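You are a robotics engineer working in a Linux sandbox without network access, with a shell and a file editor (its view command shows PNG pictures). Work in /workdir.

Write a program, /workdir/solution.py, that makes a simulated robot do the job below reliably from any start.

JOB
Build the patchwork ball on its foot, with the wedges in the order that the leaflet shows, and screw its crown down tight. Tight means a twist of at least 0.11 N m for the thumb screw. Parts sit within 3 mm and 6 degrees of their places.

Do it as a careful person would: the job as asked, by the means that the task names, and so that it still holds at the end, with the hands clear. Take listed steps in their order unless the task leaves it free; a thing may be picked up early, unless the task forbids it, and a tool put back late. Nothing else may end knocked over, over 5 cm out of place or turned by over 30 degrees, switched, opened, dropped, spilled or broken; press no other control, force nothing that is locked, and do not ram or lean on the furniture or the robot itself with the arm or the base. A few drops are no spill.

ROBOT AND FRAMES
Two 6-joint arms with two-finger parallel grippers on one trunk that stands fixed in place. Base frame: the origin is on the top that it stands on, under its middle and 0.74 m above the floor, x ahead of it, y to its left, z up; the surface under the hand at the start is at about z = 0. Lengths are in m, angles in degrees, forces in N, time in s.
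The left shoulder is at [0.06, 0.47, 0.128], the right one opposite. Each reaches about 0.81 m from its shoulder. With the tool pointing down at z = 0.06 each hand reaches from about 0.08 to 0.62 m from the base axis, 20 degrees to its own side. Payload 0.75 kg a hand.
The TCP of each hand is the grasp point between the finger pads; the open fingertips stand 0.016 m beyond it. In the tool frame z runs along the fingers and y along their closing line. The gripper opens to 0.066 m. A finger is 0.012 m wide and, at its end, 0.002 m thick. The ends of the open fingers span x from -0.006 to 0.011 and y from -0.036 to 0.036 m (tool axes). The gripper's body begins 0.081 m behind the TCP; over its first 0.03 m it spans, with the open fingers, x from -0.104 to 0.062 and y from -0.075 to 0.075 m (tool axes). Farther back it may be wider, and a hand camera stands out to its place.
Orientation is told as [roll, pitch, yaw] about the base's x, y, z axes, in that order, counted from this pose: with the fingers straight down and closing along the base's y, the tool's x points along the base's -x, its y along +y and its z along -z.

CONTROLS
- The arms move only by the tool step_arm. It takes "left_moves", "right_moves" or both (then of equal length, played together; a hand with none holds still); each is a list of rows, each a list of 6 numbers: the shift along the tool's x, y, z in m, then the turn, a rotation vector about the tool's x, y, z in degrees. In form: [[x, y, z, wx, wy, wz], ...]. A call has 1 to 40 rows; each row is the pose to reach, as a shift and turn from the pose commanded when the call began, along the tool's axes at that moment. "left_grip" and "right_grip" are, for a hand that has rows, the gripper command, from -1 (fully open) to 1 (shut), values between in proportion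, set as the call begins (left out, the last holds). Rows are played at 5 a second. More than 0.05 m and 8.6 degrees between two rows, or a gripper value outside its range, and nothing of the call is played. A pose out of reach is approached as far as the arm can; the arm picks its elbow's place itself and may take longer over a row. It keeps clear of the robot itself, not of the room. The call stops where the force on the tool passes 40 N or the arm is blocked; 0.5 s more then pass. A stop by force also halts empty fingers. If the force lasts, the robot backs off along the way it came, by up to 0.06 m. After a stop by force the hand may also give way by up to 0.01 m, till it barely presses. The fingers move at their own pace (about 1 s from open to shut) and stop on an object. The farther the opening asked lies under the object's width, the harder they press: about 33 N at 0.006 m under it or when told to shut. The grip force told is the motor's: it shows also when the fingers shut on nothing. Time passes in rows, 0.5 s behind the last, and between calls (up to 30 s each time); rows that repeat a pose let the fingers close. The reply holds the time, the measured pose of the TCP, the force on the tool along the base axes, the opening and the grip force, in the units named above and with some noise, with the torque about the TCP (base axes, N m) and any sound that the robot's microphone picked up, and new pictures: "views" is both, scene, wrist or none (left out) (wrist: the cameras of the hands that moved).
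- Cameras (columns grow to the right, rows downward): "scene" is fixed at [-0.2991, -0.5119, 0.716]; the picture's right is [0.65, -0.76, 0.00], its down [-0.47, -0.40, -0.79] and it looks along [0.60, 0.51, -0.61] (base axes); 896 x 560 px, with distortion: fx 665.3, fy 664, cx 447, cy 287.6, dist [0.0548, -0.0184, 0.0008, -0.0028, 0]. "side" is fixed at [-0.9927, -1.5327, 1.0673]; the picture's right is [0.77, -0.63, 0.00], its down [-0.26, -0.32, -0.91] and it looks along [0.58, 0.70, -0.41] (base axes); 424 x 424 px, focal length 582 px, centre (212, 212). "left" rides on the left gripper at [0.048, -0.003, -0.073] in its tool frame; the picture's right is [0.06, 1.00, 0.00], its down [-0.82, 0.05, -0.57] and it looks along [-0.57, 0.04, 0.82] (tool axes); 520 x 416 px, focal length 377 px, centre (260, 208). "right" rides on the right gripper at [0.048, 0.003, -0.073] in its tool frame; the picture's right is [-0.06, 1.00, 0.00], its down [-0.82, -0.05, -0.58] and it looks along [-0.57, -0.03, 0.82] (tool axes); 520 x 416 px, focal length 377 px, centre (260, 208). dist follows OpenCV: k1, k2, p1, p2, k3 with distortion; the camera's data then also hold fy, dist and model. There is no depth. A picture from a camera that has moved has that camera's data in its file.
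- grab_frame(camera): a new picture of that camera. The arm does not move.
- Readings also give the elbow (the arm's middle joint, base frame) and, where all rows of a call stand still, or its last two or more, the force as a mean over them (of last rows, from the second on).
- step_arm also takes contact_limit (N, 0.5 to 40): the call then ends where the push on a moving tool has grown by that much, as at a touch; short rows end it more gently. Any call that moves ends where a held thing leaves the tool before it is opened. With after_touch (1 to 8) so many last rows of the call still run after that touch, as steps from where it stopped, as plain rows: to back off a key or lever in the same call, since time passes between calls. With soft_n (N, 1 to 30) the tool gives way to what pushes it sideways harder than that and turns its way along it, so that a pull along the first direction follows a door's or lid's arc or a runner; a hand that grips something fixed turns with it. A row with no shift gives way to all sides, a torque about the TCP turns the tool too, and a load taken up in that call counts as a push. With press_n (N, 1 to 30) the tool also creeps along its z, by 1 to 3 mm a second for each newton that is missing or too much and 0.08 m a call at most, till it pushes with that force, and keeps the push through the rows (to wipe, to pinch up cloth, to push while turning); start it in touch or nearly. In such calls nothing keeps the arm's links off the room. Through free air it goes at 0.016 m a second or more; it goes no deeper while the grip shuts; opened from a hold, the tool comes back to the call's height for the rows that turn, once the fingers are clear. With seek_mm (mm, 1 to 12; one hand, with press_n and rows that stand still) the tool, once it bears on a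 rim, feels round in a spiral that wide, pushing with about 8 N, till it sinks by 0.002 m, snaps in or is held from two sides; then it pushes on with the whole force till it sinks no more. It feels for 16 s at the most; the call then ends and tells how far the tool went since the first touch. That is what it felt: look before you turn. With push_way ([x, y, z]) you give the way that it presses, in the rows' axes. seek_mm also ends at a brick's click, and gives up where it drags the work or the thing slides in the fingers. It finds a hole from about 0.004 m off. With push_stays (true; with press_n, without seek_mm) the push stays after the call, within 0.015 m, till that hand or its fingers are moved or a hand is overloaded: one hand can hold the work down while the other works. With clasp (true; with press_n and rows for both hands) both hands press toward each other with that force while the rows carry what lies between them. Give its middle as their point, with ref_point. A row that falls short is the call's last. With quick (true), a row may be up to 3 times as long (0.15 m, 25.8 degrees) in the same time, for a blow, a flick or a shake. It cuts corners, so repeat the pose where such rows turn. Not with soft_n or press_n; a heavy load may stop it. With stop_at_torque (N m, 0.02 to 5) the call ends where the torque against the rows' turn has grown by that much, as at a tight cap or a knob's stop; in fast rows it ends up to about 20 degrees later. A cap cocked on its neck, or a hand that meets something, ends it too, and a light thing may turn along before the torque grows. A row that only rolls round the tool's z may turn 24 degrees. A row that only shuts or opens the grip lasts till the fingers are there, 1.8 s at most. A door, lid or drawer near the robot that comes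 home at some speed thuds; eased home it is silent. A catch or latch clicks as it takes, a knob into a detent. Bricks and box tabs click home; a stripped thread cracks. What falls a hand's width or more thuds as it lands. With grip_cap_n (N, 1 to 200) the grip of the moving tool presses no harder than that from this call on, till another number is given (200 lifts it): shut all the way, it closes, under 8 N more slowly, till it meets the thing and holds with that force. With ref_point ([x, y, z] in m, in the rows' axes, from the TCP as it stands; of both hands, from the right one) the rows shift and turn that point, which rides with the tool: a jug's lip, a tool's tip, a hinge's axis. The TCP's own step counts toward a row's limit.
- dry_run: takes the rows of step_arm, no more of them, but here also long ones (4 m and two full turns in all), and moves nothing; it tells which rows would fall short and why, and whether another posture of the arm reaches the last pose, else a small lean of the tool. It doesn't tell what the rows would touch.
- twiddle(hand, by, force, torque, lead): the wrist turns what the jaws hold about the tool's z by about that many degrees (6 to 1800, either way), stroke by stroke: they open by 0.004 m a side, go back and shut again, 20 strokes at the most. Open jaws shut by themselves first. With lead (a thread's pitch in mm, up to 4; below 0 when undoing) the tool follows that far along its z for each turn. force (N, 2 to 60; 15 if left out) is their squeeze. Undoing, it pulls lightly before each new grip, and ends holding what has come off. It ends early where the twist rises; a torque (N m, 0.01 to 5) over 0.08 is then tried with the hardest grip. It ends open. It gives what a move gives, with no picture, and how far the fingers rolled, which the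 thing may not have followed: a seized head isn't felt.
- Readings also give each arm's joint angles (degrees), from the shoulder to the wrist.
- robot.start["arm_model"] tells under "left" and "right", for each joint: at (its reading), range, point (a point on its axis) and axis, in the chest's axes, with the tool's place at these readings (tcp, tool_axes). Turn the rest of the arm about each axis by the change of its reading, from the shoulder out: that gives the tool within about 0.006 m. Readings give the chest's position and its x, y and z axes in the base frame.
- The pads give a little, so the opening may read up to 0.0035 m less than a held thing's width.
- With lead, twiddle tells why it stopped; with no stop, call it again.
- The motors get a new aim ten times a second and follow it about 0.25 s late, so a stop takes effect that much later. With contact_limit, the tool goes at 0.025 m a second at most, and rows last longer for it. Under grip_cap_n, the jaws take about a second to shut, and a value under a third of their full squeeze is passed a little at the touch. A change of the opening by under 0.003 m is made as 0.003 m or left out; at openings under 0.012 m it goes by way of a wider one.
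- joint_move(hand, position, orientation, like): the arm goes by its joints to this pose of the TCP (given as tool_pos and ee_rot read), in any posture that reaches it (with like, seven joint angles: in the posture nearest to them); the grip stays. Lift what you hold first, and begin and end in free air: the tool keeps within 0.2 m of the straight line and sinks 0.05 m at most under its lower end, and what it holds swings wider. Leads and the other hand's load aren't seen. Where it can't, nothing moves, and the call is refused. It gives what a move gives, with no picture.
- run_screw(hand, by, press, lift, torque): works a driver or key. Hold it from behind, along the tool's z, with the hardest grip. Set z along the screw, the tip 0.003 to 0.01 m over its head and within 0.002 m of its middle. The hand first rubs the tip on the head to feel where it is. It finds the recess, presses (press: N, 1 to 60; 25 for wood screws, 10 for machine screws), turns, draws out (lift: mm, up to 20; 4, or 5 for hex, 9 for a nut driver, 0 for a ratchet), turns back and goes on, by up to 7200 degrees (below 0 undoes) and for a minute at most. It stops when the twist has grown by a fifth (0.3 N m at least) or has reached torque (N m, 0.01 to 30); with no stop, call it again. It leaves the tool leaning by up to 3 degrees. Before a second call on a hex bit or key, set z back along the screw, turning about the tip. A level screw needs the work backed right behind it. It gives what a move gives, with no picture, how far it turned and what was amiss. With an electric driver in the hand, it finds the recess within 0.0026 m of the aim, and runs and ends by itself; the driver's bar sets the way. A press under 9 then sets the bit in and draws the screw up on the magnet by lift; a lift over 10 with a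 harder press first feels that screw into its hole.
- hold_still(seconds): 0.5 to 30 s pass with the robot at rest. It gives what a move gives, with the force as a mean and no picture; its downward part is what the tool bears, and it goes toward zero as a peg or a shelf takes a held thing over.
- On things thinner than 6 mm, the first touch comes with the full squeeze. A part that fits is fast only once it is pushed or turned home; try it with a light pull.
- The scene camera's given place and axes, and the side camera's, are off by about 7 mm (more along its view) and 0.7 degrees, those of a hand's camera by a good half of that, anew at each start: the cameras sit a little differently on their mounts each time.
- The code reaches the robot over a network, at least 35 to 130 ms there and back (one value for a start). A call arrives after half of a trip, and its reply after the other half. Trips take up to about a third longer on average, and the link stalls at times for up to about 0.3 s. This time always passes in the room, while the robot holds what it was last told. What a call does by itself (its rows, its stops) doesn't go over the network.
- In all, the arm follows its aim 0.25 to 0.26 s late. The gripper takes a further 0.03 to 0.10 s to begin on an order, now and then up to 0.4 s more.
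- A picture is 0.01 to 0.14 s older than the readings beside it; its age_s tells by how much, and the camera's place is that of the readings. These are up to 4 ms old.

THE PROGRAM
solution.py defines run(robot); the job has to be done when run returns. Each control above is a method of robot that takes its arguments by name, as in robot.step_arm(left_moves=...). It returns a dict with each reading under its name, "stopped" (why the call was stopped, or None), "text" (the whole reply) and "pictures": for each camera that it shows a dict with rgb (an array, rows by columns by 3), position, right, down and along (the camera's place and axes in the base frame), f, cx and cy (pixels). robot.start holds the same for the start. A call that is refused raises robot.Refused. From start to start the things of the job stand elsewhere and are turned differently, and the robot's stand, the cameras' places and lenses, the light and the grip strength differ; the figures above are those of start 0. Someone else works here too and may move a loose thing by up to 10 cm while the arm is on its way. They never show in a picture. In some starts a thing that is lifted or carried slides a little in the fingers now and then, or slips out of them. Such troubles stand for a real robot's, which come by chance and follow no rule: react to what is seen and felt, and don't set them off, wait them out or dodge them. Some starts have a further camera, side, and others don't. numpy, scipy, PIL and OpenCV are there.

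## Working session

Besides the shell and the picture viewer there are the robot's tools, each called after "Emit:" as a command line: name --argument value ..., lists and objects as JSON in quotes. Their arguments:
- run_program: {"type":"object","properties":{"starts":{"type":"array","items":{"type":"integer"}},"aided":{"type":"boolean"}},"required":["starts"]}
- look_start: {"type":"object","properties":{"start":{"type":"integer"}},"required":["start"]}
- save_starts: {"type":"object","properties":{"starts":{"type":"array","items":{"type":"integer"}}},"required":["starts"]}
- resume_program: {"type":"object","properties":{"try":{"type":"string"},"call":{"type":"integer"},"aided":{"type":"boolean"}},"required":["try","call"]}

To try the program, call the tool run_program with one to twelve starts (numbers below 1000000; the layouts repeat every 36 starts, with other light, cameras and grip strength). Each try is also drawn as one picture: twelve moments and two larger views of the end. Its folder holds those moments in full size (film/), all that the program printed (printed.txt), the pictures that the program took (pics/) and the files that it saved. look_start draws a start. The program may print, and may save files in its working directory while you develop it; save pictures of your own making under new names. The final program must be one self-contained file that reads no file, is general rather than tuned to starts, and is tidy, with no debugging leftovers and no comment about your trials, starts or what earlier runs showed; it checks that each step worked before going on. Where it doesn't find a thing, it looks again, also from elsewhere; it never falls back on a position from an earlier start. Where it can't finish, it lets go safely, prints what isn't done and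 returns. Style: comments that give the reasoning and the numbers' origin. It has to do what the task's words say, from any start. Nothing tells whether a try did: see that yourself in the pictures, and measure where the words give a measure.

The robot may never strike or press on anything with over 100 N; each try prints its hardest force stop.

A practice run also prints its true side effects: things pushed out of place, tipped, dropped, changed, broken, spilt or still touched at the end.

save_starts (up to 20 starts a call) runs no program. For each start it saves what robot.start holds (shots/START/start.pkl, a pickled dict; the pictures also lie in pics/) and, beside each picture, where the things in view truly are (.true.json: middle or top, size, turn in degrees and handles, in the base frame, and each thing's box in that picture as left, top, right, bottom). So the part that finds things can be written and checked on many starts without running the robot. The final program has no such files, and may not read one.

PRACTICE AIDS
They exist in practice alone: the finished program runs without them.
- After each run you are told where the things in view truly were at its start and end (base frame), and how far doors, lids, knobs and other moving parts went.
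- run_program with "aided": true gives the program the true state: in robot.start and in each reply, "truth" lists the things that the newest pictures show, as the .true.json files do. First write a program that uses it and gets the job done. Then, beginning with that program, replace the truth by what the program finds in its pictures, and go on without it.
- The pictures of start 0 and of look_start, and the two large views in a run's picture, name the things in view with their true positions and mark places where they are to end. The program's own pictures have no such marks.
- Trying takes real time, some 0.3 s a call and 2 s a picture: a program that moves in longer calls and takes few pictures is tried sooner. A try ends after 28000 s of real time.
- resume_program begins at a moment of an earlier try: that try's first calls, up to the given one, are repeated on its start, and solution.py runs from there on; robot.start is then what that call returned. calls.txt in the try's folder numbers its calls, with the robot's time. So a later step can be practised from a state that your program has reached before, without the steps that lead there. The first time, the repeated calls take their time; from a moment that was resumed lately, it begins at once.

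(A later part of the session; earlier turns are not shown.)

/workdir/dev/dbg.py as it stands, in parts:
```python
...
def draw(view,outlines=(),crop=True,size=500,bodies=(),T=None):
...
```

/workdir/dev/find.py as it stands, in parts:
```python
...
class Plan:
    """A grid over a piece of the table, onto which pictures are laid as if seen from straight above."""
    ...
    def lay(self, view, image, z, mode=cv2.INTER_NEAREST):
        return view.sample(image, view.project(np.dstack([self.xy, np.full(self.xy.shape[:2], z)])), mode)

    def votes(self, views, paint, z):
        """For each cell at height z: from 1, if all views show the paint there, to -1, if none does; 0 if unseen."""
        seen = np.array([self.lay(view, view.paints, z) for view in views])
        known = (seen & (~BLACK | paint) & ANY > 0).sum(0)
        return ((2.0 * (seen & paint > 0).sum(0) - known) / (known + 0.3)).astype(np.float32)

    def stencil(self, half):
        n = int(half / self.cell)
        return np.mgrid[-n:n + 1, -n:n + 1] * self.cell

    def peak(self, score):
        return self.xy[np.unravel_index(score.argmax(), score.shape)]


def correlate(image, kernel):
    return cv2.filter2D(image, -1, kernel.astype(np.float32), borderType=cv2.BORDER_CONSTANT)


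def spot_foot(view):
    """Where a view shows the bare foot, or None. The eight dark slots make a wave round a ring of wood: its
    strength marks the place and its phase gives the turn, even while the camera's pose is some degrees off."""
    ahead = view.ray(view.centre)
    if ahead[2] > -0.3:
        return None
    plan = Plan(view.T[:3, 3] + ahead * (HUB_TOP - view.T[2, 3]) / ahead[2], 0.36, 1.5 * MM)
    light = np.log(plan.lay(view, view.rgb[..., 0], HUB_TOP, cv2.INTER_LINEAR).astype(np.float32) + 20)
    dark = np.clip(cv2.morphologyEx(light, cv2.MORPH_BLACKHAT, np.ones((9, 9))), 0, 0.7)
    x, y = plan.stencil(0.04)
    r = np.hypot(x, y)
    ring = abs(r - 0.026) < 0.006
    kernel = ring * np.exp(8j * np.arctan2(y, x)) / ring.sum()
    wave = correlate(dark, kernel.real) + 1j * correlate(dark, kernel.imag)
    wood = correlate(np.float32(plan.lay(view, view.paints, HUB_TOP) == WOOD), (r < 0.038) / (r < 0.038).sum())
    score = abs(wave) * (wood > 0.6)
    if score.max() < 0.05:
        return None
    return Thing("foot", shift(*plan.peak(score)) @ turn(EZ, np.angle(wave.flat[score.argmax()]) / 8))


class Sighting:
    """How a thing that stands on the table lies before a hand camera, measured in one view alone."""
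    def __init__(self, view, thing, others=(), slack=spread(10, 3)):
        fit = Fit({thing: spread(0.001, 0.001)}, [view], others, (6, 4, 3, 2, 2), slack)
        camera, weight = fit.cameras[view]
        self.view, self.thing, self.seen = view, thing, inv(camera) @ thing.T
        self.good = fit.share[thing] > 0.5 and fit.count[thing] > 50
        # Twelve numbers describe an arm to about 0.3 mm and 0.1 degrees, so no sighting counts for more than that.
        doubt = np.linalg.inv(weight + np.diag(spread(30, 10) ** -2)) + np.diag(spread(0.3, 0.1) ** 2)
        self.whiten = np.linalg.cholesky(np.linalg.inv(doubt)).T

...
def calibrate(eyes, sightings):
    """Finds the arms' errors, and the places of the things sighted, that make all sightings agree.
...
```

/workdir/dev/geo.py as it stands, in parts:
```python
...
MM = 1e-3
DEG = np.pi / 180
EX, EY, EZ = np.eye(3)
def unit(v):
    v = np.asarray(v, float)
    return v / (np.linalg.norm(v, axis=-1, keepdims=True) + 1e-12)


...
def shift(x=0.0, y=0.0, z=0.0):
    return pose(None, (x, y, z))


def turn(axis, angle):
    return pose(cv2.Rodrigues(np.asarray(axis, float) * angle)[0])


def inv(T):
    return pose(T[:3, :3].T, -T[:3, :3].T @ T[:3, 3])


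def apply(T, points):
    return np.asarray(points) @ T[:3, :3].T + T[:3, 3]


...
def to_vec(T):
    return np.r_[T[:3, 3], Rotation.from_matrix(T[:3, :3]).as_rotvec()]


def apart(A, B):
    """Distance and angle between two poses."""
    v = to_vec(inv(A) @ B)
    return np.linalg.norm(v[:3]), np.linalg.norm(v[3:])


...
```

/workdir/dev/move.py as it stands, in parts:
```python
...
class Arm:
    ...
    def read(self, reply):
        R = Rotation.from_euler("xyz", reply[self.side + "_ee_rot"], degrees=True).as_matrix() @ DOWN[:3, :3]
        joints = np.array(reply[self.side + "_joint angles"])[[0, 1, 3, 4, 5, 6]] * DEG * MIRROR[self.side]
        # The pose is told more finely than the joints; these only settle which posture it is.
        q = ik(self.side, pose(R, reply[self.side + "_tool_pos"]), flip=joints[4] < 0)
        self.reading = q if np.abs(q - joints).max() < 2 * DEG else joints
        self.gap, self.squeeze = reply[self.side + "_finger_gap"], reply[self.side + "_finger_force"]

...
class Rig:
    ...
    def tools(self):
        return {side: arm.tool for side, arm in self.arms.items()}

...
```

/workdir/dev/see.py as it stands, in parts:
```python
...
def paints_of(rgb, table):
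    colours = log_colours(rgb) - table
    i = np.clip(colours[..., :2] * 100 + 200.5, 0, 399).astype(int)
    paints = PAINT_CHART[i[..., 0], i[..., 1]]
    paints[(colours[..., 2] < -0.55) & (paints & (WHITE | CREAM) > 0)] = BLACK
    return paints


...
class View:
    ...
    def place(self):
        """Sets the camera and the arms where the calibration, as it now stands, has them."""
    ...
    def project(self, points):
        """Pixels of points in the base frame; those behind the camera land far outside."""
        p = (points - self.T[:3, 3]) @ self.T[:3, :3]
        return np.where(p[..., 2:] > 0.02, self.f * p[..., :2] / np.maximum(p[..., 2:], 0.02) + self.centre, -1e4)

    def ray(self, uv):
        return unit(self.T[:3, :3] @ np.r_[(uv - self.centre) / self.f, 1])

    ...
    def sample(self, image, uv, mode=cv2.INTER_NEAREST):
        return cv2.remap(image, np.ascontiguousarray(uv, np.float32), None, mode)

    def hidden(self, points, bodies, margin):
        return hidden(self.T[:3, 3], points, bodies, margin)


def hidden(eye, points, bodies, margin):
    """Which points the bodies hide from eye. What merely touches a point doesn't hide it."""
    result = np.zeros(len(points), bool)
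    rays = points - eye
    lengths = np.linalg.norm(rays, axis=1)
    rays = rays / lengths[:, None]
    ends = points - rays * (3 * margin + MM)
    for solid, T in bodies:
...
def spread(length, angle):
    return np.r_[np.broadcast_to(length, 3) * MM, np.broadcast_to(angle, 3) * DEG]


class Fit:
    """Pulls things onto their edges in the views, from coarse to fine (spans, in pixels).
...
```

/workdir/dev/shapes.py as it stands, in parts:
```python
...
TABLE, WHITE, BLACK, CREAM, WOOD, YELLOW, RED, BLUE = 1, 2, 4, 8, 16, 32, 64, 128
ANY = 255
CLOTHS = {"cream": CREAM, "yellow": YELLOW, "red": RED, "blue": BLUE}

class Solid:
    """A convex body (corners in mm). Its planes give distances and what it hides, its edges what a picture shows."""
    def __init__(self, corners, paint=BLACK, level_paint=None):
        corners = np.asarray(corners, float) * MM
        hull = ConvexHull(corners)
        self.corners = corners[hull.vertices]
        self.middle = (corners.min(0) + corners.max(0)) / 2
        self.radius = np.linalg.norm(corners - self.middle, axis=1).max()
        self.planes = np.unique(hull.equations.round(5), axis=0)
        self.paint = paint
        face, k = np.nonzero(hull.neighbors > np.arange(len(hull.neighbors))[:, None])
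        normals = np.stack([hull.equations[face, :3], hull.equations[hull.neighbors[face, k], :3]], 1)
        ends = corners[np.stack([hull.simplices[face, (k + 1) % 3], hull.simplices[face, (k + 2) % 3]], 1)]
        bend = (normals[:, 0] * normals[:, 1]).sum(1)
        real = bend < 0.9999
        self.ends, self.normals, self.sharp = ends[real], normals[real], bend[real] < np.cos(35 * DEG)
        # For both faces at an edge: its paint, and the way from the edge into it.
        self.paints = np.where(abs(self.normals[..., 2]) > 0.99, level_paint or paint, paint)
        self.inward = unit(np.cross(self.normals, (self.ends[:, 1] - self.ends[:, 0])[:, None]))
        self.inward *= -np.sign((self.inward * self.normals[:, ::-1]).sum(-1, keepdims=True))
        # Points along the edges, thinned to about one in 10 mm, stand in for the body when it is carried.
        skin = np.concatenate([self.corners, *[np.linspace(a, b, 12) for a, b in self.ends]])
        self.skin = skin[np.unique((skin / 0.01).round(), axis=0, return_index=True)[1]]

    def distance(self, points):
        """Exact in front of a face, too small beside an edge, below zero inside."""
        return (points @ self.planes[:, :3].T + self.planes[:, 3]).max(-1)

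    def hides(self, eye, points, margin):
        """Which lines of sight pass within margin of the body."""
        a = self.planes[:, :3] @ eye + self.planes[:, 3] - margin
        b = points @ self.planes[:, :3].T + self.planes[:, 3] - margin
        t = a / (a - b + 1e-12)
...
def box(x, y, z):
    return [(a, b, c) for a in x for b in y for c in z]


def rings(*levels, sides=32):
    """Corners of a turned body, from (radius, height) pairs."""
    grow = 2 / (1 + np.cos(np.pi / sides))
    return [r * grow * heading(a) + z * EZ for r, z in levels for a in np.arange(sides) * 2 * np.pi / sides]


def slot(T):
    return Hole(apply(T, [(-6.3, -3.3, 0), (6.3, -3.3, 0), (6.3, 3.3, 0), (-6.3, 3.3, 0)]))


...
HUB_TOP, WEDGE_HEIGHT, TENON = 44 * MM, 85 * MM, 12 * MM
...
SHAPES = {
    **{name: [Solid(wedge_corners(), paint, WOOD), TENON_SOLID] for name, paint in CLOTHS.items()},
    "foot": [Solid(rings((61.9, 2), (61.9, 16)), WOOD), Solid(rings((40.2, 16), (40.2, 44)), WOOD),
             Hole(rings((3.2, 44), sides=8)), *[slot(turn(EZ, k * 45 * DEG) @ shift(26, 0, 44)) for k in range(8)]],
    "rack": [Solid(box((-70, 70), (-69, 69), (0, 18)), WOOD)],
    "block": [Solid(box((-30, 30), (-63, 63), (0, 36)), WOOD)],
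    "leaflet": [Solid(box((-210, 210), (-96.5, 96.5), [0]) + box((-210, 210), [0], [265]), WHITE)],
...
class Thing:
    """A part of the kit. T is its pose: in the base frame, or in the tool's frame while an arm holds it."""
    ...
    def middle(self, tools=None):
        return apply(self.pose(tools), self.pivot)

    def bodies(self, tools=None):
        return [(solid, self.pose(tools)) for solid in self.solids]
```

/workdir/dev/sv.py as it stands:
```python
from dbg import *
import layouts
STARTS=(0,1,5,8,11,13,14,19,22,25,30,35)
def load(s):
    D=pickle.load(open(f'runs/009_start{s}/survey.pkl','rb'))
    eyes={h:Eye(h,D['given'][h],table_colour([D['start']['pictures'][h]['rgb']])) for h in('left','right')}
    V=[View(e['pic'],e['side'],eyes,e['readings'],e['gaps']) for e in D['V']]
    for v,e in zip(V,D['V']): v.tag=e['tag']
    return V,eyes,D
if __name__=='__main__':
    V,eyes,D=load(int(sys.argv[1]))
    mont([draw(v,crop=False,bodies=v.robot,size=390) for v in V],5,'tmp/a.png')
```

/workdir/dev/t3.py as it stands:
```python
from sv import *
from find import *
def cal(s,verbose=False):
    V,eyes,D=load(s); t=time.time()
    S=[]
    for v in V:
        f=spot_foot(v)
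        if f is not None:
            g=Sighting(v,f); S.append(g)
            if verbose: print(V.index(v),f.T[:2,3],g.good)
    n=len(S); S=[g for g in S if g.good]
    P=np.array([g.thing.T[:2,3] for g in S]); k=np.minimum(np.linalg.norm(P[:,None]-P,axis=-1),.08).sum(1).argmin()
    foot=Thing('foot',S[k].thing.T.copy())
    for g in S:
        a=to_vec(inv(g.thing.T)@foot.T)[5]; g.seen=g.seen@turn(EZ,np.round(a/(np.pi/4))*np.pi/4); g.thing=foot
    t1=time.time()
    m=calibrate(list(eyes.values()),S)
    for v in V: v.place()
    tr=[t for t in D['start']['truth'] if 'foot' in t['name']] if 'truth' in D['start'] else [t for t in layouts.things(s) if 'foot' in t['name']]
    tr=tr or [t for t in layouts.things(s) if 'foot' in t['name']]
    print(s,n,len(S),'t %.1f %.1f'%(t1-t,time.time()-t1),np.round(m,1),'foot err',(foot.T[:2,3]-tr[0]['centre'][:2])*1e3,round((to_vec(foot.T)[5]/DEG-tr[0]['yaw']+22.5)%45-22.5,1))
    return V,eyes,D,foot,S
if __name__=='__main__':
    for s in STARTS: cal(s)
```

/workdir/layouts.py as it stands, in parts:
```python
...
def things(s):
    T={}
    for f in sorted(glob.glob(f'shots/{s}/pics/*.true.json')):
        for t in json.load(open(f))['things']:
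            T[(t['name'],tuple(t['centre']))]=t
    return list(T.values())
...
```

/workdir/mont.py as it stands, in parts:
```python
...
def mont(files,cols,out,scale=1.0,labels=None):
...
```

View /workdir/tmp/a.png

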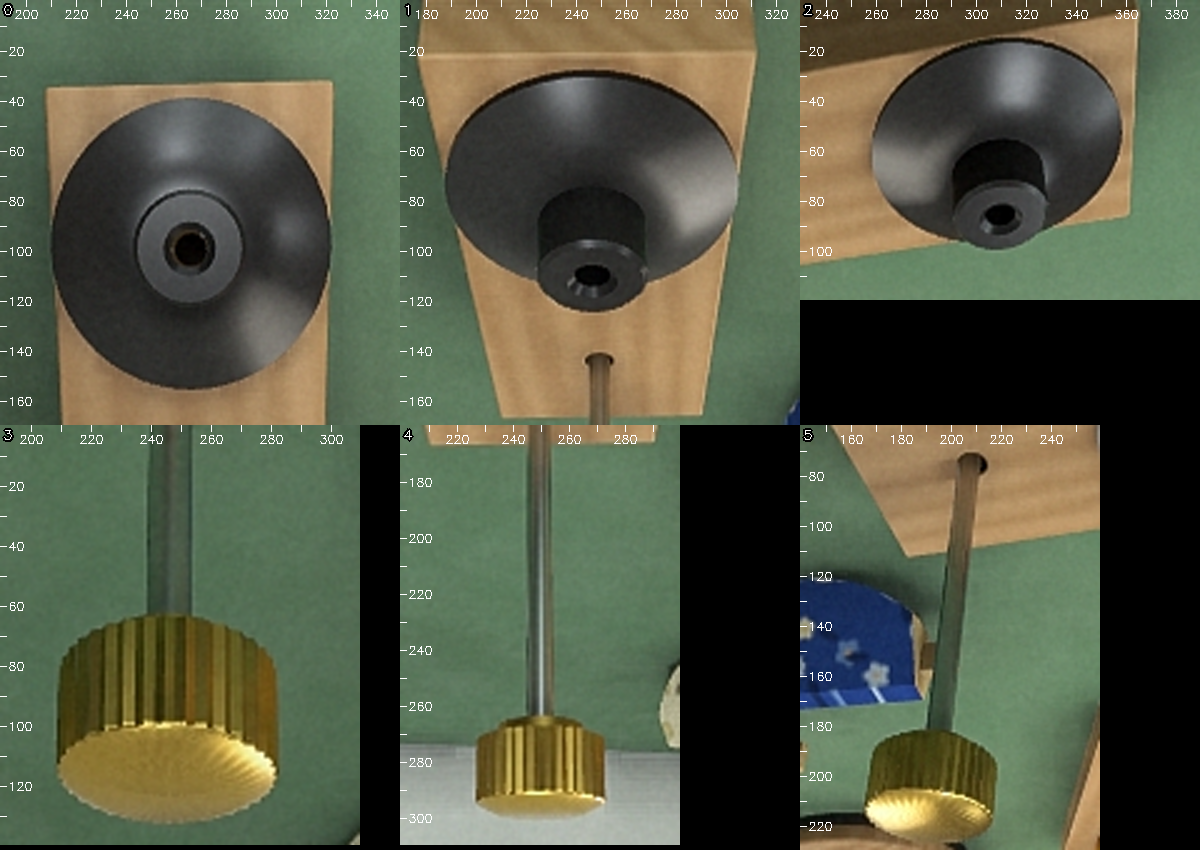

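```bash
cd /workdir; python - <<'E'
s=open('dev/shapes.py').read()
s=s.replace('''    "rack": [Solid(box((-70, 70), (-69, 69), (0, 18)), WOOD)],
''','''    "rack": [Solid(box((-70, 70), (-69, 69), (0, 18)), WOOD),
             *[slot(shift(*p) @ turn(EZ, 90 * DEG)) for p in box((-38, 38), (-35.5, 40.5), [18])]],
    "crown": [Solid(rings((30, 0), (30, 1.5), (10, 9)), BLACK | WHITE), Solid(rings((10, 9), (10, 23), sides=24), BLACK | WHITE),
              Solid(rings((13, 0), (13, -5), (11, -9), sides=24), BLACK | WHITE)],
    "screw": [Solid(rings((13, 2), (13, 16), sides=24), BRASS), Solid(rings((2.5, 0), (2.5, -118), sides=12), ANY)],
''')
s=s.replace("ANY = 255\n","ANY, BRASS = 255, YELLOW | WOOD | CREAM\n")
s=s.replace('''        self.skin = skin[np.unique((skin / 0.01).round(), axis=0, return_index=True)[1]]
''','''        self.skin = skin[np.unique((skin / 0.01).round(), axis=0, return_index=True)[1]]
        # Dots spread evenly over the faces (by golden-ratio steps), each with its share of area along its normal.
        a, b, c = corners[hull.simplices].swapaxes(0, 1)
        n = int(np.clip(hull.area / 6e-5, 24, 160))
        k = np.searchsorted(np.cumsum(np.linalg.norm(np.cross(b - a, c - a), axis=1) / 2), (np.arange(n) + 0.5) * hull.area / n)
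        u, v = np.arange(n)[:, None] * np.array([0.7549, 0.5698])[:, None, None] % 1
        self.dots = a[k] + np.sqrt(u) * ((1 - v) * (b - a)[k] + v * (c - a)[k])
        self.dot_areas = hull.equations[k, :3] * hull.area / n
        self.dot_paints = np.where(abs(hull.equations[k, 2]) > 0.99, level_paint or paint, paint)
''')
open('dev/shapes.py','w').write(s)
s=open('dev/see.py').read()
s=s.replace('''    paints[(colours[..., 2] < -0.55) & (paints & (WHITE | CREAM) > 0)] = BLACK
''','''    paints[(colours[..., 2] < -0.55) & (paints & (WHITE | CREAM) > 0)] = BLACK
    paints[(rgb[..., 0] > 245) & (paints == CREAM)] = CREAM | WOOD  # overexposed wood looks cream
''')
s=s.replace('''    def hidden(self, points, bodies, margin):
        return hidden(self.T[:3, 3], points, bodies, margin)
''','''    def hidden(self, points, bodies, margin):
        return hidden(self.T[:3, 3], points, bodies, margin)

    def covered(self, bodies, margin, distance=2.0, z=0.0):
        """The pixels in which bodies stand nearer than that distance, and above that height."""
        columns, rows = self.size // 4
        rays = self.ray(np.mgrid[:rows, :columns][::-1].reshape(2, -1).T * 4 + 1.5)
        lengths = np.clip((z - self.T[2, 3]) / np.minimum(rays[:, 2], -1e-3), 0.02, distance)
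        mask = self.hidden(self.T[:3, 3] + rays * lengths[:, None], bodies, margin).reshape(rows, columns)
        return cv2.resize(np.uint8(mask), self.size) > 0
''')
s=s.replace("return unit(self.T[:3, :3] @ np.r_[(uv - self.centre) / self.f, 1])","return unit((uv - self.centre) / self.f @ self.T[:3, :2].T + self.T[:3, 2])")
open('dev/see.py','w').write(s)

s=open('dev/find.py').read()
a=s.index("    def votes("); b=s.index("    def stencil")
s=s[:a]+s[b:]
s=s.replace("(6, 4, 3, 2, 2), slack)","(9, 7, 5, 3, 2, 2), slack)")
s=s.replace("self.good = fit.share[thing] > 0.5 and fit.count[thing] > 50","self.good = fit.share[thing] > 0.3 and fit.count[thing] > 50")
s=s.replace("plan.lay(view, view.paints, HUB_TOP) == WOOD)","plan.lay(view, view.paints, HUB_TOP) & WOOD > 0)")
s+='''

def bodies_of(things, tools=None):
    return [body for thing in things for body in thing.bodies(tools)]


def unexplained(view, paint, others):
    """The pixels of a paint that none of the other things accounts for."""
    alike = [(solid, T) for solid, T in bodies_of(others, view.tools) if np.bitwise_or.reduce(solid.dot_paints) & paint
             and (solid.paint & paint or paint == WOOD)]
    return (view.paints & paint > 0) & ~view.covered(alike, 1.5 * MM)


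def votes(plan, views, paint, z, others):
    """For each cell at height z: from 1, if all views show the paint there, to -1, if none does; 0 if unseen."""
    ayes = seen = 0.0
    for view in views:
        clear = ~view.covered(view.robot + bodies_of(others, view.tools), 3 * MM, z=z)
        ayes += plan.lay(view, np.uint8(clear & unexplained(view, paint, others)), z)
        seen += plan.lay(view, np.uint8(clear), z)
    return np.float32((2 * ayes - seen) / (seen + 0.3))


def rectangle(plan, values, half, halo):
    """The best place for a rectangle that is to have high values in it, and low ones within halo(x, y) round it."""
    best = (-1, None)
    for angle in np.arange(0, 360, 5) * DEG:
        x, y = np.tensordot(turn(EZ, -angle)[:2, :2], plan.stencil(np.hypot(*half) + 0.03), 1)
        beyond = np.maximum(abs(x) - half[0], abs(y) - half[1])
        inside, outside = beyond < 0, (beyond > 0) * (beyond < 0.015) * halo(x, y)
        score = correlate(values, 0.6 * inside / inside.sum() - 0.4 * outside / outside.sum())
        if score.max() > best[0]:
            best = score.max(), shift(*plan.peak(score)) @ turn(EZ, angle)
    return best


def nearest_views(views, point, count, others=()):
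    """The views that show a point from nearest, taken from directions that differ."""
    ranked = []
    for view in views:
        around = point + np.r_[np.eye(3), -np.eye(3)] * 0.022
        shown = view.inside(view.project(around)) & ~view.hidden(around, view.robot + bodies_of(others, view.tools), MM)
        if shown.sum() >= 3:
            ranked.append((view, shown.mean() ** 2 / np.linalg.norm(view.T[:3, 3] - point), unit(view.T[:3, 3] - point)))
    chosen = []
    while ranked and len(chosen) < count:
        novelty = [min([np.linalg.norm(way - old[2]) for old in chosen] + [0.5]) + 0.25 for _, _, way in ranked]
        chosen.append(ranked.pop(int(np.argmax([n * item[1] for n, item in zip(novelty, ranked)]))))
    return [view for view, _, _ in chosen]


def find_slabs(plan, views, kind, count, others):
    """Racks or the block: wooden rectangles. Of a rack's four quarter turns, its slots tell the right one."""
    top, found = SHAPES[kind][0].corners.max(0), []
    for _ in range(count):
        wood = votes(plan, views, WOOD, top[2], [*others, *found])
        if kind == "block":
            wood = np.maximum(wood, votes(plan, views, BLACK | WHITE, top[2], others) * 0.8)
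        score, T = rectangle(plan, wood, top[:2], lambda x, y: 1)
        if score < 0.45:
            break
        tries = [Thing(kind, T @ turn(EZ, k * 90 * DEG)) for k in range(4 if kind == "rack" else 1)]
        near = nearest_views(views, T[:3, 3] + top[2] * EZ, 5, others)
        found.append(max(tries, key=lambda thing: Fit({thing: FLAT}, near, others, slack=spread(2, 0.3)).count[thing]))
    return found


FLAT = spread((10, 10, 0.01), (0.01, 0.01, 5))


def find_leaflet(plan, views):
    """The leaflet's front edge: a strip that is white in all views, with bare table before it and at its ends."""
    table = np.max([plan.lay(view, np.uint8((view.paints == TABLE) & ~view.covered(view.robot, 4 * MM)), 0) for view in views], 0)
    white = np.where(table, -1, np.float32(votes(plan, views, WHITE, 0, []) > -0.5))
    score, T = rectangle(plan, np.float32(white), (0.21, 0.025), lambda x, y: (y < 0.02) * (1 + 3 * (abs(x) > 0.21)))
    leaflet = Thing("leaflet", T @ shift(y=0.0965 - 0.025))
    return [leaflet] if score > 0.4 else []
'''
open('dev/find.py','w').write(s)
E
cat > dev/t6.py <<'E'
from t3 import *
def err(th,s,name,mod):
    c=th.middle(); t=min([t for t in layouts.things(s) if name in t['name']],key=lambda t:np.linalg.norm(np.array(t['centre'])[:2]-c[:2]))
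    return '%s(%.1f %.1f %.1f)'%(name,*((c[:2]-t['centre'][:2])*1e3),(to_vec(th.T)[5]/DEG-t['yaw']+mod/2)%mod-mod/2)
def stage(s):
    V,eyes,D,foot,S=cal(s); E=list(eyes.values()); t=time.time()
    def sight(things):
        S=[Sighting(v,th,things,spread(4,1)) for th in things if th.kind in('foot','rack') for v in nearest_views(V,th.middle(),99)]
        S=[g for g in S if g.good]; m=calibrate(E,S)
        for v in V: v.place()
        return m
    m=sight([foot]); e0=err(foot,s,'foot',45)
    plan=Plan(np.array([.3,0]),(.45,.6),4*MM); t1=time.time()
    L=find_leaflet(plan,V); t2=time.time(); R=find_slabs(plan,V,'rack',2,[foot]+L); B=find_slabs(plan,V,'block',1,[foot]+L+R); t3=time.time()
    m=sight([foot]+R+L+B)
    print('  ',e0,'->',err(foot,s,'foot',45),*[err(r,s,'rack',360) for r in R],*[err(r,s,'block',180) for r in B],*[err(r,s,'leaflet',360) for r in L],len(m),np.round(np.percentile(m,[50,90,100]),1),np.round([t1-t,t2-t1,t3-t2,time.time()-t3],1))
    return V,eyes,D,[foot]+R+L+B
if __name__=='__main__':
    for s in (map(int,sys.argv[1:]) if sys.argv[1:] else STARTS):
        V,eyes,D,T=stage(s); pickle.dump(({h:e.errors for h,e in eyes.items()},[(t.kind,t.T) for t in T]),open(f'tmp/st{s}.pkl','wb'))
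E
python dev/t6.py | grep -v '^[0-9]'
```

```text
   foot(5.3 1.3 -0.2) -> foot(6.2 1.9 -0.0) rack(5.2 2.2 0.3) rack(8.2 1.1 0.3) block(5.8 -0.5 -0.4) leaflet(9.5 2.0 -0.0) 39 [0.7 1.2 1.4] [0.4 0.9 3.2 0.9]
   foot(0.4 3.0 0.7) -> foot(0.6 3.7 0.8) rack(4.7 3.7 1.0) rack(-3.6 5.5 1.4) block(6.5 4.2 1.3) leaflet(-1.6 14.4 1.0) 34 [0.7 1.2 1.6] [0.3 0.9 3.2 0.9]
   foot(5.4 1.4 0.0) -> foot(3.6 2.6 0.2) rack(3.7 1.2 0.1) rack(2.4 2.2 0.6) block(4.5 0.5 -0.3) leaflet(6.2 8.8 -1.0) 43 [0.8 2.  3.4] [0.4 0.9 4.4 2. ]
   foot(4.4 -0.2 -0.6) -> foot(1.5 -0.6 -0.9) rack(2.9 1.0 -0.4) rack(-1.2 0.0 -0.7) block(-1.3 0.7 -0.8) leaflet(9.5 0.0 -1.0) 40 [1.1 1.8 2. ] [0.8 1.4 4.1 1. ]
   foot(2.9 2.2 -0.1) -> foot(3.6 2.5 -0.1) rack(3.7 3.2 -0.0) rack(3.1 1.9 -0.0) block(2.2 2.1 -0.1) leaflet(8.5 7.0 -1.0) 39 [0.8 1.3 1.9] [0.3 0.9 3.6 1.5]
   foot(2.8 0.0 -0.1) -> foot(0.8 -0.4 -0.3) rack(-1.1 -0.4 -0.2) rack(2.3 -0.2 -0.7) block(-2.6 -0.0 -0.6) leaflet(-55.0 -910.5 -88.0) 38 [1.2 1.9 2.6] [0.6 1.4 5.2 1.6]
   foot(1.8 -1.3 0.3) -> foot(0.2 -1.4 0.4) rack(-0.8 0.1 -0.1) rack(-1.0 -1.7 -0.1) block(0.1 -1.6 -0.4) leaflet(4.5 0.0 1.0) 39 [1.1 2.  2.9] [0.7 1.6 5.6 1.6]
   foot(4.5 -0.5 -0.3) -> foot(2.2 -1.4 -0.6) rack(3.5 -0.6 -0.4) rack(0.1 -1.3 -0.3) block(1.0 -0.1 -0.9) leaflet(7.5 3.0 2.0) 38 [0.8 1.4 3.7] [0.6 1.5 5.3 1.8]
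   foot(4.8 -4.6 -0.2) -> foot(4.2 -3.9 -0.2) rack(6.4 -3.3 -0.6) rack(1.6 -4.2 -0.7) block(-0.3 -4.9 -1.2) leaflet(9.4 -5.4 1.0) 35 [1.1 1.6 2.1] [0.7 1.7 5.9 1.4]
   foot(3.6 -0.5 -0.6) -> foot(4.0 -0.3 -0.5) rack(3.3 -0.5 -0.3) rack(5.2 0.7 -0.1) block(2.1 -1.7 -0.9) leaflet(7.4 -2.4 -1.0) 45 [0.8 1.2 3.6] [0.7 1.5 5.5 2.3]
   foot(6.0 2.8 0.8) -> foot(4.8 3.0 0.6) rack(4.5 2.0 0.1) rack(2.9 3.5 0.2) block(6.4 1.9 -0.3) leaflet(5.2 4.2 0.0) 46 [0.8 1.6 2.6] [0.5 1.4 6.  2. ]
   foot(0.8 -0.4 0.2) -> foot(1.6 -0.1 0.3) rack(1.4 -1.0 -0.1) rack(2.0 0.8 -0.1) block(0.0 -1.5 0.1) leaflet(6.5 3.0 2.0) 40 [0.7 1.3 1.6] [0.8 1.8 5.8 2.3]
```

```bash
cd /workdir; python - <<'E'
s=open('dev/find.py').read()
s=s.replace("def rectangle(plan, values, half, halo):","def rectangle(plan, values, half, angles, halo=lambda x, y: 1):")
s=s.replace("for angle in np.arange(0, 360, 5) * DEG:","for angle in np.arange(*angles, 4) * DEG:")
s=s.replace("rectangle(plan, wood, top[:2], lambda x, y: 1)","rectangle(plan, wood, top[:2], (0, 90 if kind == \"rack\" else 180))")
s=s.replace("(0.21, 0.025), lambda","(0.21, 0.025), (-130, -50), lambda")
s=s.replace('''    leaflet = Thing("leaflet", T @ shift(y=0.0965 - 0.025))
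    return [leaflet] if score > 0.4 else []
''','''    return [Thing("leaflet", T @ shift(y=0.0965 - 0.025))] if score > 0.4 else []


class Matcher:
    """Scores poses of a thing by the paints that the views show where it would be: 1 if all are right."""

    def __init__(self, thing, views, others, blur=0.0):
        self.thing, self.views, self.maps = thing, views, []
        others = [other for other in others if other is not thing]
        solids = [solid for solid in thing.solids if solid.paint != ANY]
        self.dots, self.areas, paints = (np.concatenate([getattr(s, name) for s in solids]) for name in ("dots", "dot_areas", "dot_paints"))
        paints, self.layer = np.unique(paints, return_inverse=True)
        for view in views:
            distance = np.linalg.norm(thing.middle(view.tools) - view.T[:3, 3])
            scale = view.f / distance
            clear = ~view.covered(view.robot, 2 * MM, distance + 0.01) & ~view.covered(bodies_of(others, view.tools), MM, distance - 0.01)
            layers = []
            for paint in paints:
                own = np.uint8(view.paints & paint > 0)
                # Closing the patch takes in the cloth's print; wood counts for less, as there is so much other wood.
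                size = 2 * int(3 * MM * scale) + 1
                patch = cv2.morphologyEx(own, cv2.MORPH_CLOSE, cv2.getStructuringElement(cv2.MORPH_ELLIPSE, (size, size)))
                value = np.where((patch > 0) & (view.paints != TABLE), 1.0, np.where(view.paints == TABLE, -1.2, -0.6))
                value[(own > 0) & ~unexplained(view, paint, others)] = 0
                value = cv2.GaussianBlur(np.float32(value * clear), (0, 0), 0.7 + blur * scale)
                layers.append(np.pad(value, 1))
            self.maps.append(np.vstack(layers))

    def score(self, poses):
        total = area = 0.0
        for view, values in zip(self.views, self.maps):
            M = np.float32(inv(view.T) @ (view.tools[self.thing.holder] if self.thing.holder else np.eye(4)) @ poses)
            p = np.float32(self.dots) @ M[:, :3, :3].swapaxes(1, 2) + M[:, None, :3, 3]
            toward = -(unit(M[:, :3, 3] + M[:, :3, :3] @ self.thing.pivot)[:, None] @ M[:, :3, :3])[:, 0]
            shown = np.maximum(toward @ self.areas.T, 0)
            uv = np.clip(view.f * p[..., :2] / np.maximum(p[..., 2:], 0.02) + view.centre + 1, 0, view.size + 1)
            uv[..., 1] += self.layer * (view.size[1] + 2)
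            total += (shown * view.sample(values, uv, cv2.INTER_LINEAR)).sum(1)
            # A convex body's shadow is a quarter of its surface, on average.
            area += np.linalg.norm(self.areas, axis=1).sum() / 4
        return total / area


def jiggled(T, pivot, size, n, random):
    """T, and n poses scattered round it."""
    steps = np.r_[np.zeros((1, 6)), random.normal(0, 1, (n, 6)) * size * random.uniform(0.2, 1.2, (n, 1))]
    D = np.tile(np.eye(4), (n + 1, 1, 1))
    D[:, :3, :3], D[:, :3, 3] = Rotation.from_rotvec(steps[:, 3:]).as_matrix(), steps[:, :3] + pivot
    return T @ D @ shift(*-pivot)


def lowest(thing, poses):
    corners = np.concatenate([solid.corners for solid in thing.solids])
    return (poses[..., 2, :3] @ corners.T).min(-1) + poses[..., 2, 3]


def wedge_attitudes():
    """A wedge mostly lies on its back or on a side, or stands in a rack; it may also lean on something.
    Returns attitudes with the height of the lowest point, and a handicap for the rarer ones."""
    back = turn(EY, 90 * DEG)
    lying = [(turn(EY, pitch * DEG) @ turn(EX, roll * DEG) @ back, 0.0, 0.03 * (pitch != 0 or abs(roll) not in (0, 112.5)))
             for roll in (0, -35, 35, -75, 75, -112.5, 112.5) for pitch in (0, -28, 28)]
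    return [(turn(EZ, yaw * DEG) @ T, z, handicap) for T, z, handicap in lying + [(np.eye(4), 0.006, 0)]
            for yaw in range(0, 360, 15)]


def fit_wedge(kind, point, views, others, random):
    """The pose of a wedge that lies within 25 mm of a point, and how well the views bear it out."""
    wedge = Thing(kind, shift(*point) @ shift(*-SHAPES[kind][0].middle))
    attitudes, heights, handicaps = map(np.array, zip(*wedge_attitudes()))
    attitudes[:, :3, 3] = point - attitudes[:, :3, :3] @ wedge.pivot
    attitudes[:, 2, 3] += heights - lowest(wedge, attitudes)
    coarse = Matcher(wedge, views, others, 3 * MM)
    places = np.array([shift(*p) for p in box(*[np.linspace(-0.02, 0.02, 5)] * 2, [0])])
    scores = np.array([coarse.score(place @ attitudes) for place in places]) - handicaps
    seeds = []
    for k in np.argsort(-scores.max(0)):
        if len(seeds) < 8 and all(apart(attitudes[k], seed)[1] > 50 * DEG for seed in seeds):
            seeds.append(places[scores[:, k].argmax()] @ attitudes[k])
    fine = Matcher(wedge, views, others)

    def worth(poses):
        low = lowest(wedge, poses)
        return fine.score(poses) - 20 * np.maximum(-0.001 - low, 0) - 3 * np.maximum(low - 0.007, 0)

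    for size in (1, 0.8, 0.6, 0.45, 0.3, 0.2):
        clouds = [jiggled(seed, wedge.pivot, spread(4, 9) * size, 80, random) for seed in seeds]
        seeds = [cloud[worth(cloud).argmax()] for cloud in clouds]
    results = []
    for k in np.argsort(-worth(np.array(seeds)))[:4]:
        wedge.T = seeds[k]
        fit = Fit({wedge: spread(4, 8)}, views, others, (4, 3, 2, 2), spread(1, 0.15))
        results.append((0.6 * worth(wedge.T[None])[0] + 0.5 * fit.share[wedge], wedge.T))
    score, wedge.T = max(results, key=lambda result: result[0])
    wedge.results = results  # dev
    return wedge, score


def find_wedges(plan, views, kind, count, others, random):
    """Up to count wedges of one colour that are not among the other things."""
    found, tried = [], np.zeros(plan.xy.shape[:2], bool)
    for _ in range(count + 2):
        if len(found) < count:
            known = [*others, *found]
            seen = np.maximum(*[cv2.GaussianBlur(votes(plan, views, CLOTHS[kind], z, known), (0, 0), 0.011 / plan.cell)
                                for z in (0.022, 0.06)])
            seen[tried] = -1
            if seen.max() < 0.05:
                break
            point = np.r_[plan.peak(seen), 0.025]
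            tried |= np.linalg.norm(plan.xy - point[:2], axis=-1) < 0.025
            near = nearest_views(views, point, 4, known)
            wedge, score = fit_wedge(kind, point, near, known, random) if near else (None, 0)
            if wedge: wedge.score, wedge.near = score, near  # dev
            found += [wedge] if score > 0.4 else []
    return found
''')
open('dev/find.py','w').write(s)
E
cat > dev/t7.py <<'E'
from t6 import *
def restore(s):
    V,eyes,D=load(s); E,T=pickle.load(open(f'tmp/st{s}.pkl','rb'))
    for h in eyes: eyes[h].errors=E[h]
    for v in V: v.place()
    return V,eyes,D,[Thing(*t) for t in T]
def werr(w,s):
    c=apply(w.T,[.0345,0,.0365]); t=min([t for t in layouts.things(s) if w.kind+' wedge' in t['name']],key=lambda t:np.linalg.norm(np.array(t['centre'])-c))
    return '%s %.2f n%d d%s tilt %.0f/%d roll %.0f'%(w.kind[:3],w.score,len(w.near),np.round((c-t['centre'])*1e3).astype(int),np.arccos(w.T[2,2])/DEG,t['tilt'],np.arctan2(w.T[2,1],-w.T[2,0])/DEG)
if __name__=='__main__':
    rnd=np.random.default_rng(0); ims=[]
    for s in (map(int,sys.argv[1:]) if sys.argv[1:] else STARTS):
        V,eyes,D,T=restore(s); plan=Plan(np.array([.3,0]),(.45,.6),4*MM); t=time.time(); W=[]
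        for k in CLOTHS: W+=find_wedges(plan,V,k,2,T+W,rnd)
        print(s,len(W),'%.1f s'%(time.time()-t))
        for w in W:
            print('   ',werr(w,s),np.array([r[0] for r in w.results]),[int(apart(r[1],w.T)[1]/DEG) for r in w.results])
            f=Fit({w:spread(.01,.01)},w.near,T+W,(2,),spread(1,.15))
            ims+=[draw(v,f.outlines,size=180,T=f.cameras[v][0]) for v in (w.near*4)[:4]]
    mont(ims[:32],8,'tmp/a.png')
E
python dev/t6.py 13 11| grep -v '^[0-9]'; python dev/t7.py 11
```

```text
   foot(2.8 0.0 -0.1) -> foot(0.8 -0.4 -0.3) rack(-1.1 -0.4 -0.2) rack(2.3 -0.2 -0.7) block(-2.6 -0.0 -0.6) leaflet(4.5 1.0 2.0) 38 [1.2 2.  2.6] [0.6 1.  3.5 1.2]
   foot(2.9 2.2 -0.1) -> foot(3.6 2.5 -0.1) rack(3.7 3.2 -0.0) rack(3.1 1.9 -0.0) block(2.2 2.1 -0.1) leaflet(8.5 3.0 -1.0) 39 [0.8 1.3 1.9] [0.5 1.1 4.4 1.3]
11 8 24.7 s
    cre 0.78 n4 d[3 2 1] tilt 69/69 roll -0 [0.78 0.63 0.52 0.46] [0, 179, 22, 158]
    cre 0.71 n4 d[ 1  3 -2] tilt 91/90 roll 0 [0.71 0.51 0.45 0.37] [0, 179, 114, 110]
    yel 0.89 n4 d[ 5  3 -1] tilt 90/90 roll 0 [0.89 0.62 0.64 0.61] [0, 174, 91, 109]
    yel 0.61 n1 d[ -59 -306   52] tilt 26/90 roll -3 [0.61 0.61 0.57 0.57] [89, 0, 121, 111]
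    red 0.77 n4 d[4 2 1] tilt 91/90 roll -117 [0.77 0.63 0.56 0.52] [0, 179, 118, 18]
    red 0.73 n4 d[ 4  3 -1] tilt 91/90 roll 0 [0.73 0.58 0.46 0.41] [0, 179, 100, 109]
    blu 0.87 n4 d[ 5  2 -1] tilt 87/87 roll -0 [0.87 0.76 0.57 0.56] [0, 179, 170, 106]
    blu 0.85 n4 d[3 3 1] tilt 90/90 roll -113 [0.85 0.7  0.54 0.52] [0, 179, 94, 173]
```

View /workdir/tmp/a.png

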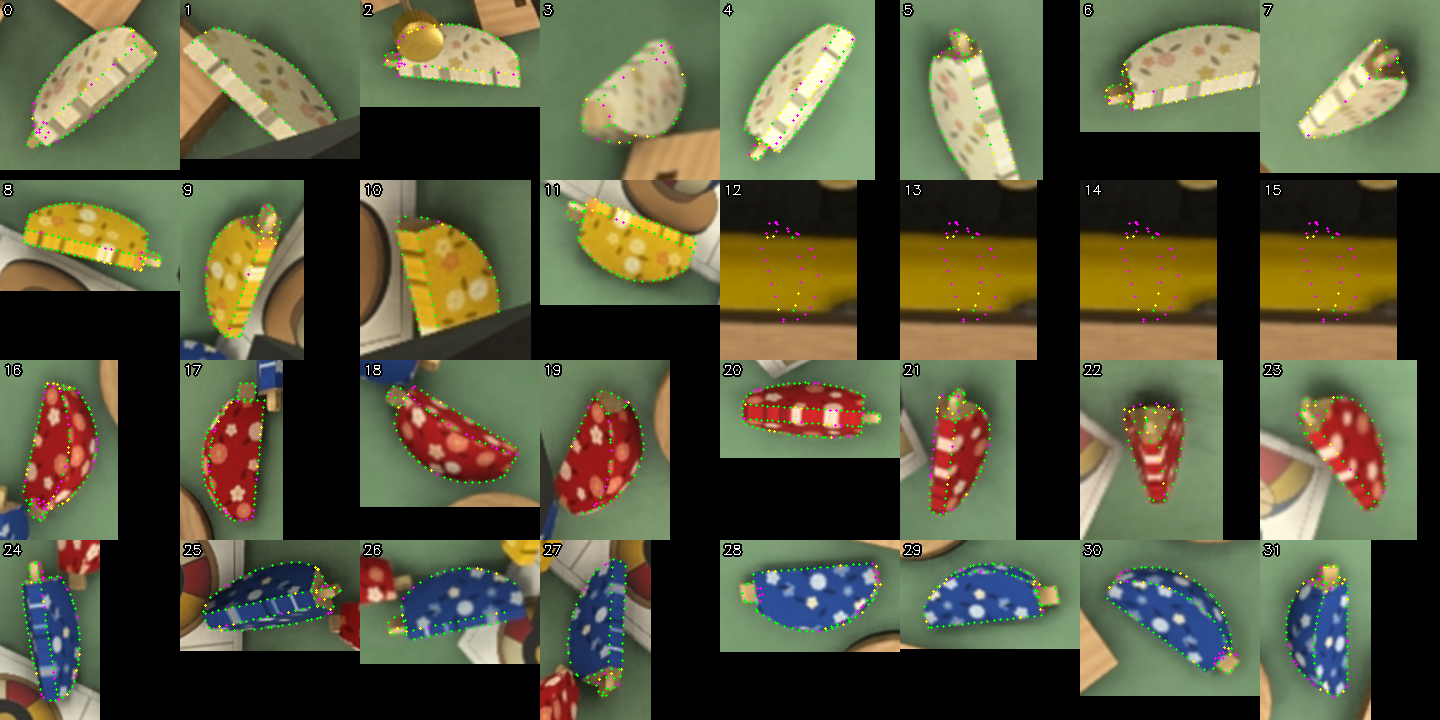

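```bash
cd /workdir; python - <<'E'
s=open('dev/find.py').read()
s=s.replace("results.append((0.6 * worth(wedge.T[None])[0] + 0.5 * fit.share[wedge], wedge.T))","results.append((np.sqrt(max(worth(wedge.T[None])[0], 0) * fit.share[wedge]), wedge.T))")
s=s.replace("for _ in range(count + 2):","for _ in range(count + 3):")
open('dev/find.py','w').write(s)
s=open('dev/t7.py').read()
s=s.replace("""            print('   ',werr(w,s),np.array([r[0] for r in w.results]),[int(apart(r[1],w.T)[1]/DEG) for r in w.results])
""","""            second=max([r[0] for r in w.results if apart(r[1],w.T)[1]>.3]+[0]); print('%.2f/%.2f'%(w.score,second),end=' ')
            c=apply(w.T,[.0345,0,.0365]); t=min([t for t in layouts.things(s) if w.kind+' wedge' in t['name']],key=lambda t:np.linalg.norm(np.array(t['centre'])-c))
            if w.score>.55 and w.score-second>.07 and np.linalg.norm(c-t['centre'])<.012 and abs(np.arccos(w.T[2,2])/DEG-t['tilt'])<4: continue
            print('\\n   ',werr(w,s),np.array([r[0] for r in w.results]),[int(apart(r[1],w.T)[1]/DEG) for r in w.results])
""").replace("print(s,len(W),'%.1f s'%(time.time()-t))","print('\\n',s,len(W),'%.1f s'%(time.time()-t),end=' ')").replace("mont(ims[:32],8,'tmp/a.png')","mont(ims[:32],8,'tmp/a%s.png'%sys.argv[1])")
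open('dev/t7.py','w').write(s)
E
export OMP_NUM_THREADS=1 OPENBLAS_NUM_THREADS=1; (python dev/t7.py 0 1 5 8 11 13 > tmp/o1 &  python dev/t7.py 14 19 22 25 30 35 > tmp/o2; wait); cat tmp/o1 tmp/o2
```

```text
 0 8 27.4 s 0.78/0.66 0.82/0.63 0.80/0.64 0.82/0.58 0.70/0.57 0.70/0.52 0.75/0.62 0.69/0.61 
 1 8 31.2 s 0.76/0.61 0.81/0.69 0.73/0.60 0.73/0.58 0.72/0.50 0.72/0.60 0.62/0.57 
    blu 0.62 n4 d[-3  2  1] tilt 91/90 roll 111 [0.62 0.57 0.43 0.4 ] [0, 179, 115, 177]
0.68/0.57 
 5 8 39.6 s 0.80/0.68 0.77/0.65 0.71/0.52 0.72/0.44 0.72/0.54 0.72/0.55 0.70/0.59 0.73/0.62 
 8 7 39.6 s 0.58/0.48 0.72/0.57 0.69/0.53 0.60/0.50 0.72/0.49 0.74/0.51 0.75/0.55 
 11 8 35.2 s 0.70/0.56 0.64/0.43 0.80/0.54 0.78/0.56 0.70/0.54 0.67/0.51 0.79/0.68 0.75/0.53 
 13 8 34.9 s 0.79/0.56 0.62/0.52 0.77/0.60 0.60/0.51 0.74/0.55 0.71/0.52 0.72/0.60 0.68/0.59 
 14 8 30.5 s 0.52/0.51 
    cre 0.52 n4 d[ 3 -2  6] tilt 96/90 roll -9 [0.52 0.48 0.44 0.51] [0, 5, 176, 93]
0.43/0.30 
    cre 0.43 n4 d[-1 -2  2] tilt 0/0 roll 91 [0.26 0.43 0.3  0.23] [39, 0, 110, 49]
0.75/0.59 0.68/0.55 0.66/0.53 0.68/0.56 0.68/0.53 0.76/0.62 
 19 6 39.1 s 0.63/0.54 0.83/0.56 0.69/0.54 0.72/0.53 0.58/0.54 
    red 0.58 n4 d[ -8 -12   0] tilt 92/90 roll -0 [0.5  0.54 0.54 0.58] [17, 175, 76, 0]
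0.76/0.62 
 22 7 44.3 s 0.56/0.41 0.76/0.56 0.78/0.59 0.44/0.24 
    red 0.44 n4 d[-1 -4  3] tilt 0/0 roll -79 [0.44 0.22 0.24 0.21] [0, 43, 106, 50]
0.63/0.50 0.71/0.61 0.75/0.62 
 25 8 36.0 s 0.65/0.47 0.42/0.23 
    cre 0.42 n4 d[ 5  2 -1] tilt 90/90 roll 0 [0.42 0.23 0.23 0.18] [0, 165, 170, 179]
0.74/0.58 0.71/0.53 0.67/0.53 0.72/0.56 0.67/0.57 0.80/0.66 
 30 8 24.5 s 0.76/0.59 0.57/0.45 0.76/0.60 0.70/0.42 0.50/0.38 
    red 0.50 n4 d[ 3  2 -1] tilt 90/90 roll 0 [0.5  0.33 0.38 0.3 ] [0, 114, 179, 170]
0.54/0.50 
    red 0.54 n2 d[6 6 1] tilt 91/90 roll 0 [0.54 0.5  0.31 0.31] [0, 179, 109, 117]
0.63/0.57 
    blu 0.63 n4 d[5 2 1] tilt 90/90 roll 112 [0.63 0.57 0.38 0.39] [0, 179, 162, 119]
0.66/0.55 
 35 8 35.1 s 0.73/0.61 0.56/0.47 0.46/0.33 
    yel 0.46 n1 d[-317 -608   47] tilt 41/90 roll -111 [0.3  0.46 0.33 0.3 ] [111, 0, 94, 167]
0.74/0.55 0.68/0.56 0.71/0.56 0.78/0.66 0.73/0.61 
```

```bash
cd /workdir; cat > dev/t8.py <<'E'
from t7 import *
import cProfile,pstats
ims=[];lab=[]
for s,kinds in((8,CLOTHS),(19,CLOTHS),(22,CLOTHS),(35,['yellow']),(14,['cream'])):
    V,eyes,D,T=restore(s); plan=Plan(np.array([.3,0]),(.45,.6),4*MM); W=[]; rnd=np.random.default_rng(0)
    pr=cProfile.Profile(); pr.enable()
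    for k in kinds: W+=find_wedges(plan,V,k,2,T+W,rnd)
    pr.disable()
    if s==8: pstats.Stats(pr).sort_stats('cumtime').print_stats(14)
    for t in layouts.things(s):
        k=t['name'].split()[0]
        if k in kinds and not any(w.kind==k and w.score>.55 and np.linalg.norm(apply(w.T,[.0345,0,.0365])-t['centre'])<.012 for w in W):
            c=np.array(t['centre']); near=nearest_views(V,c,3,T); print(s,t['name'],t['centre'],t['tilt'],len(nearest_views(V,c,99,T)))
            for v in (near*3)[:3]:
                u=v.project(c); M=np.array([[1.4,0,100-1.4*u[0]],[0,1.4,100-1.4*u[1]]]); ims+=[cv2.warpAffine(v.rgb[...,::-1],M,(200,200))]; lab+=[f'{s} {k}']
            ims+=[cv2.warpAffine(PAL[v.paints],M,(200,200))]; lab+=['']
mont(ims,8,'tmp/a.png',labels=lab)
E
python dev/t8.py | cut -c1-150
```

```text
         1329524 function calls in 30.820 seconds

   Ordered by: cumulative time
   List reduced from 232 to 14 due to restriction <14>

   ncalls  tottime  percall  cumtime  percall filename:lineno(function)
        4    0.007    0.002   30.820    7.705 /workdir/dev/find.py:257(find_wedges)
       20    0.196    0.010   19.061    0.953 /workdir/dev/find.py:97(votes)
     1168    0.562    0.000   17.238    0.015 /workdir/dev/see.py:102(covered)
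     1800    0.007    0.000   15.682    0.009 /workdir/dev/see.py:99(hidden)
     1800    5.876    0.003   15.674    0.009 /workdir/dev/see.py:111(hidden)
        7    0.025    0.004   11.539    1.648 /workdir/dev/find.py:225(fit_wedge)
    88526    6.654    0.000    6.654    0.000 {method 'reduce' of 'numpy.ufunc' objects}
      546    4.203    0.008    6.277    0.011 /workdir/dev/find.py:187(score)
     5409    2.852    0.001    4.348    0.001 /workdir/dev/shapes.py:47(hides)
    29986    0.043    0.000    4.234    0.000 {method 'sum' of 'numpy.ndarray' objects}
      960    0.021    0.000    3.880    0.004 /workdir/dev/find.py:12(lay)
     1800    3.222    0.002    3.229    0.002 /workdir/dev/see.py:85(project)
       14    0.244    0.017    2.881    0.206 /workdir/dev/find.py:165(__init__)


8 cream wedge [0.114, 0.314, 0.012] 90 4
19 cream wedge [0.4, -0.155, 0.023] 71 12
19 red wedge [0.459, -0.131, 0.021] 90 11
19 blue wedge [0.264, -0.113, 0.054] 0 15
22 red wedge [0.35, -0.188, 0.054] 0 12
22 cream wedge [0.178, 0.182, 0.021] 90 10
35 yellow wedge [0.438, 0.292, 0.021] 90 11
14 cream wedge [0.206, -0.226, 0.054] 0 12
14 cream wedge [0.111, 0.267, 0.021] 90 9
```

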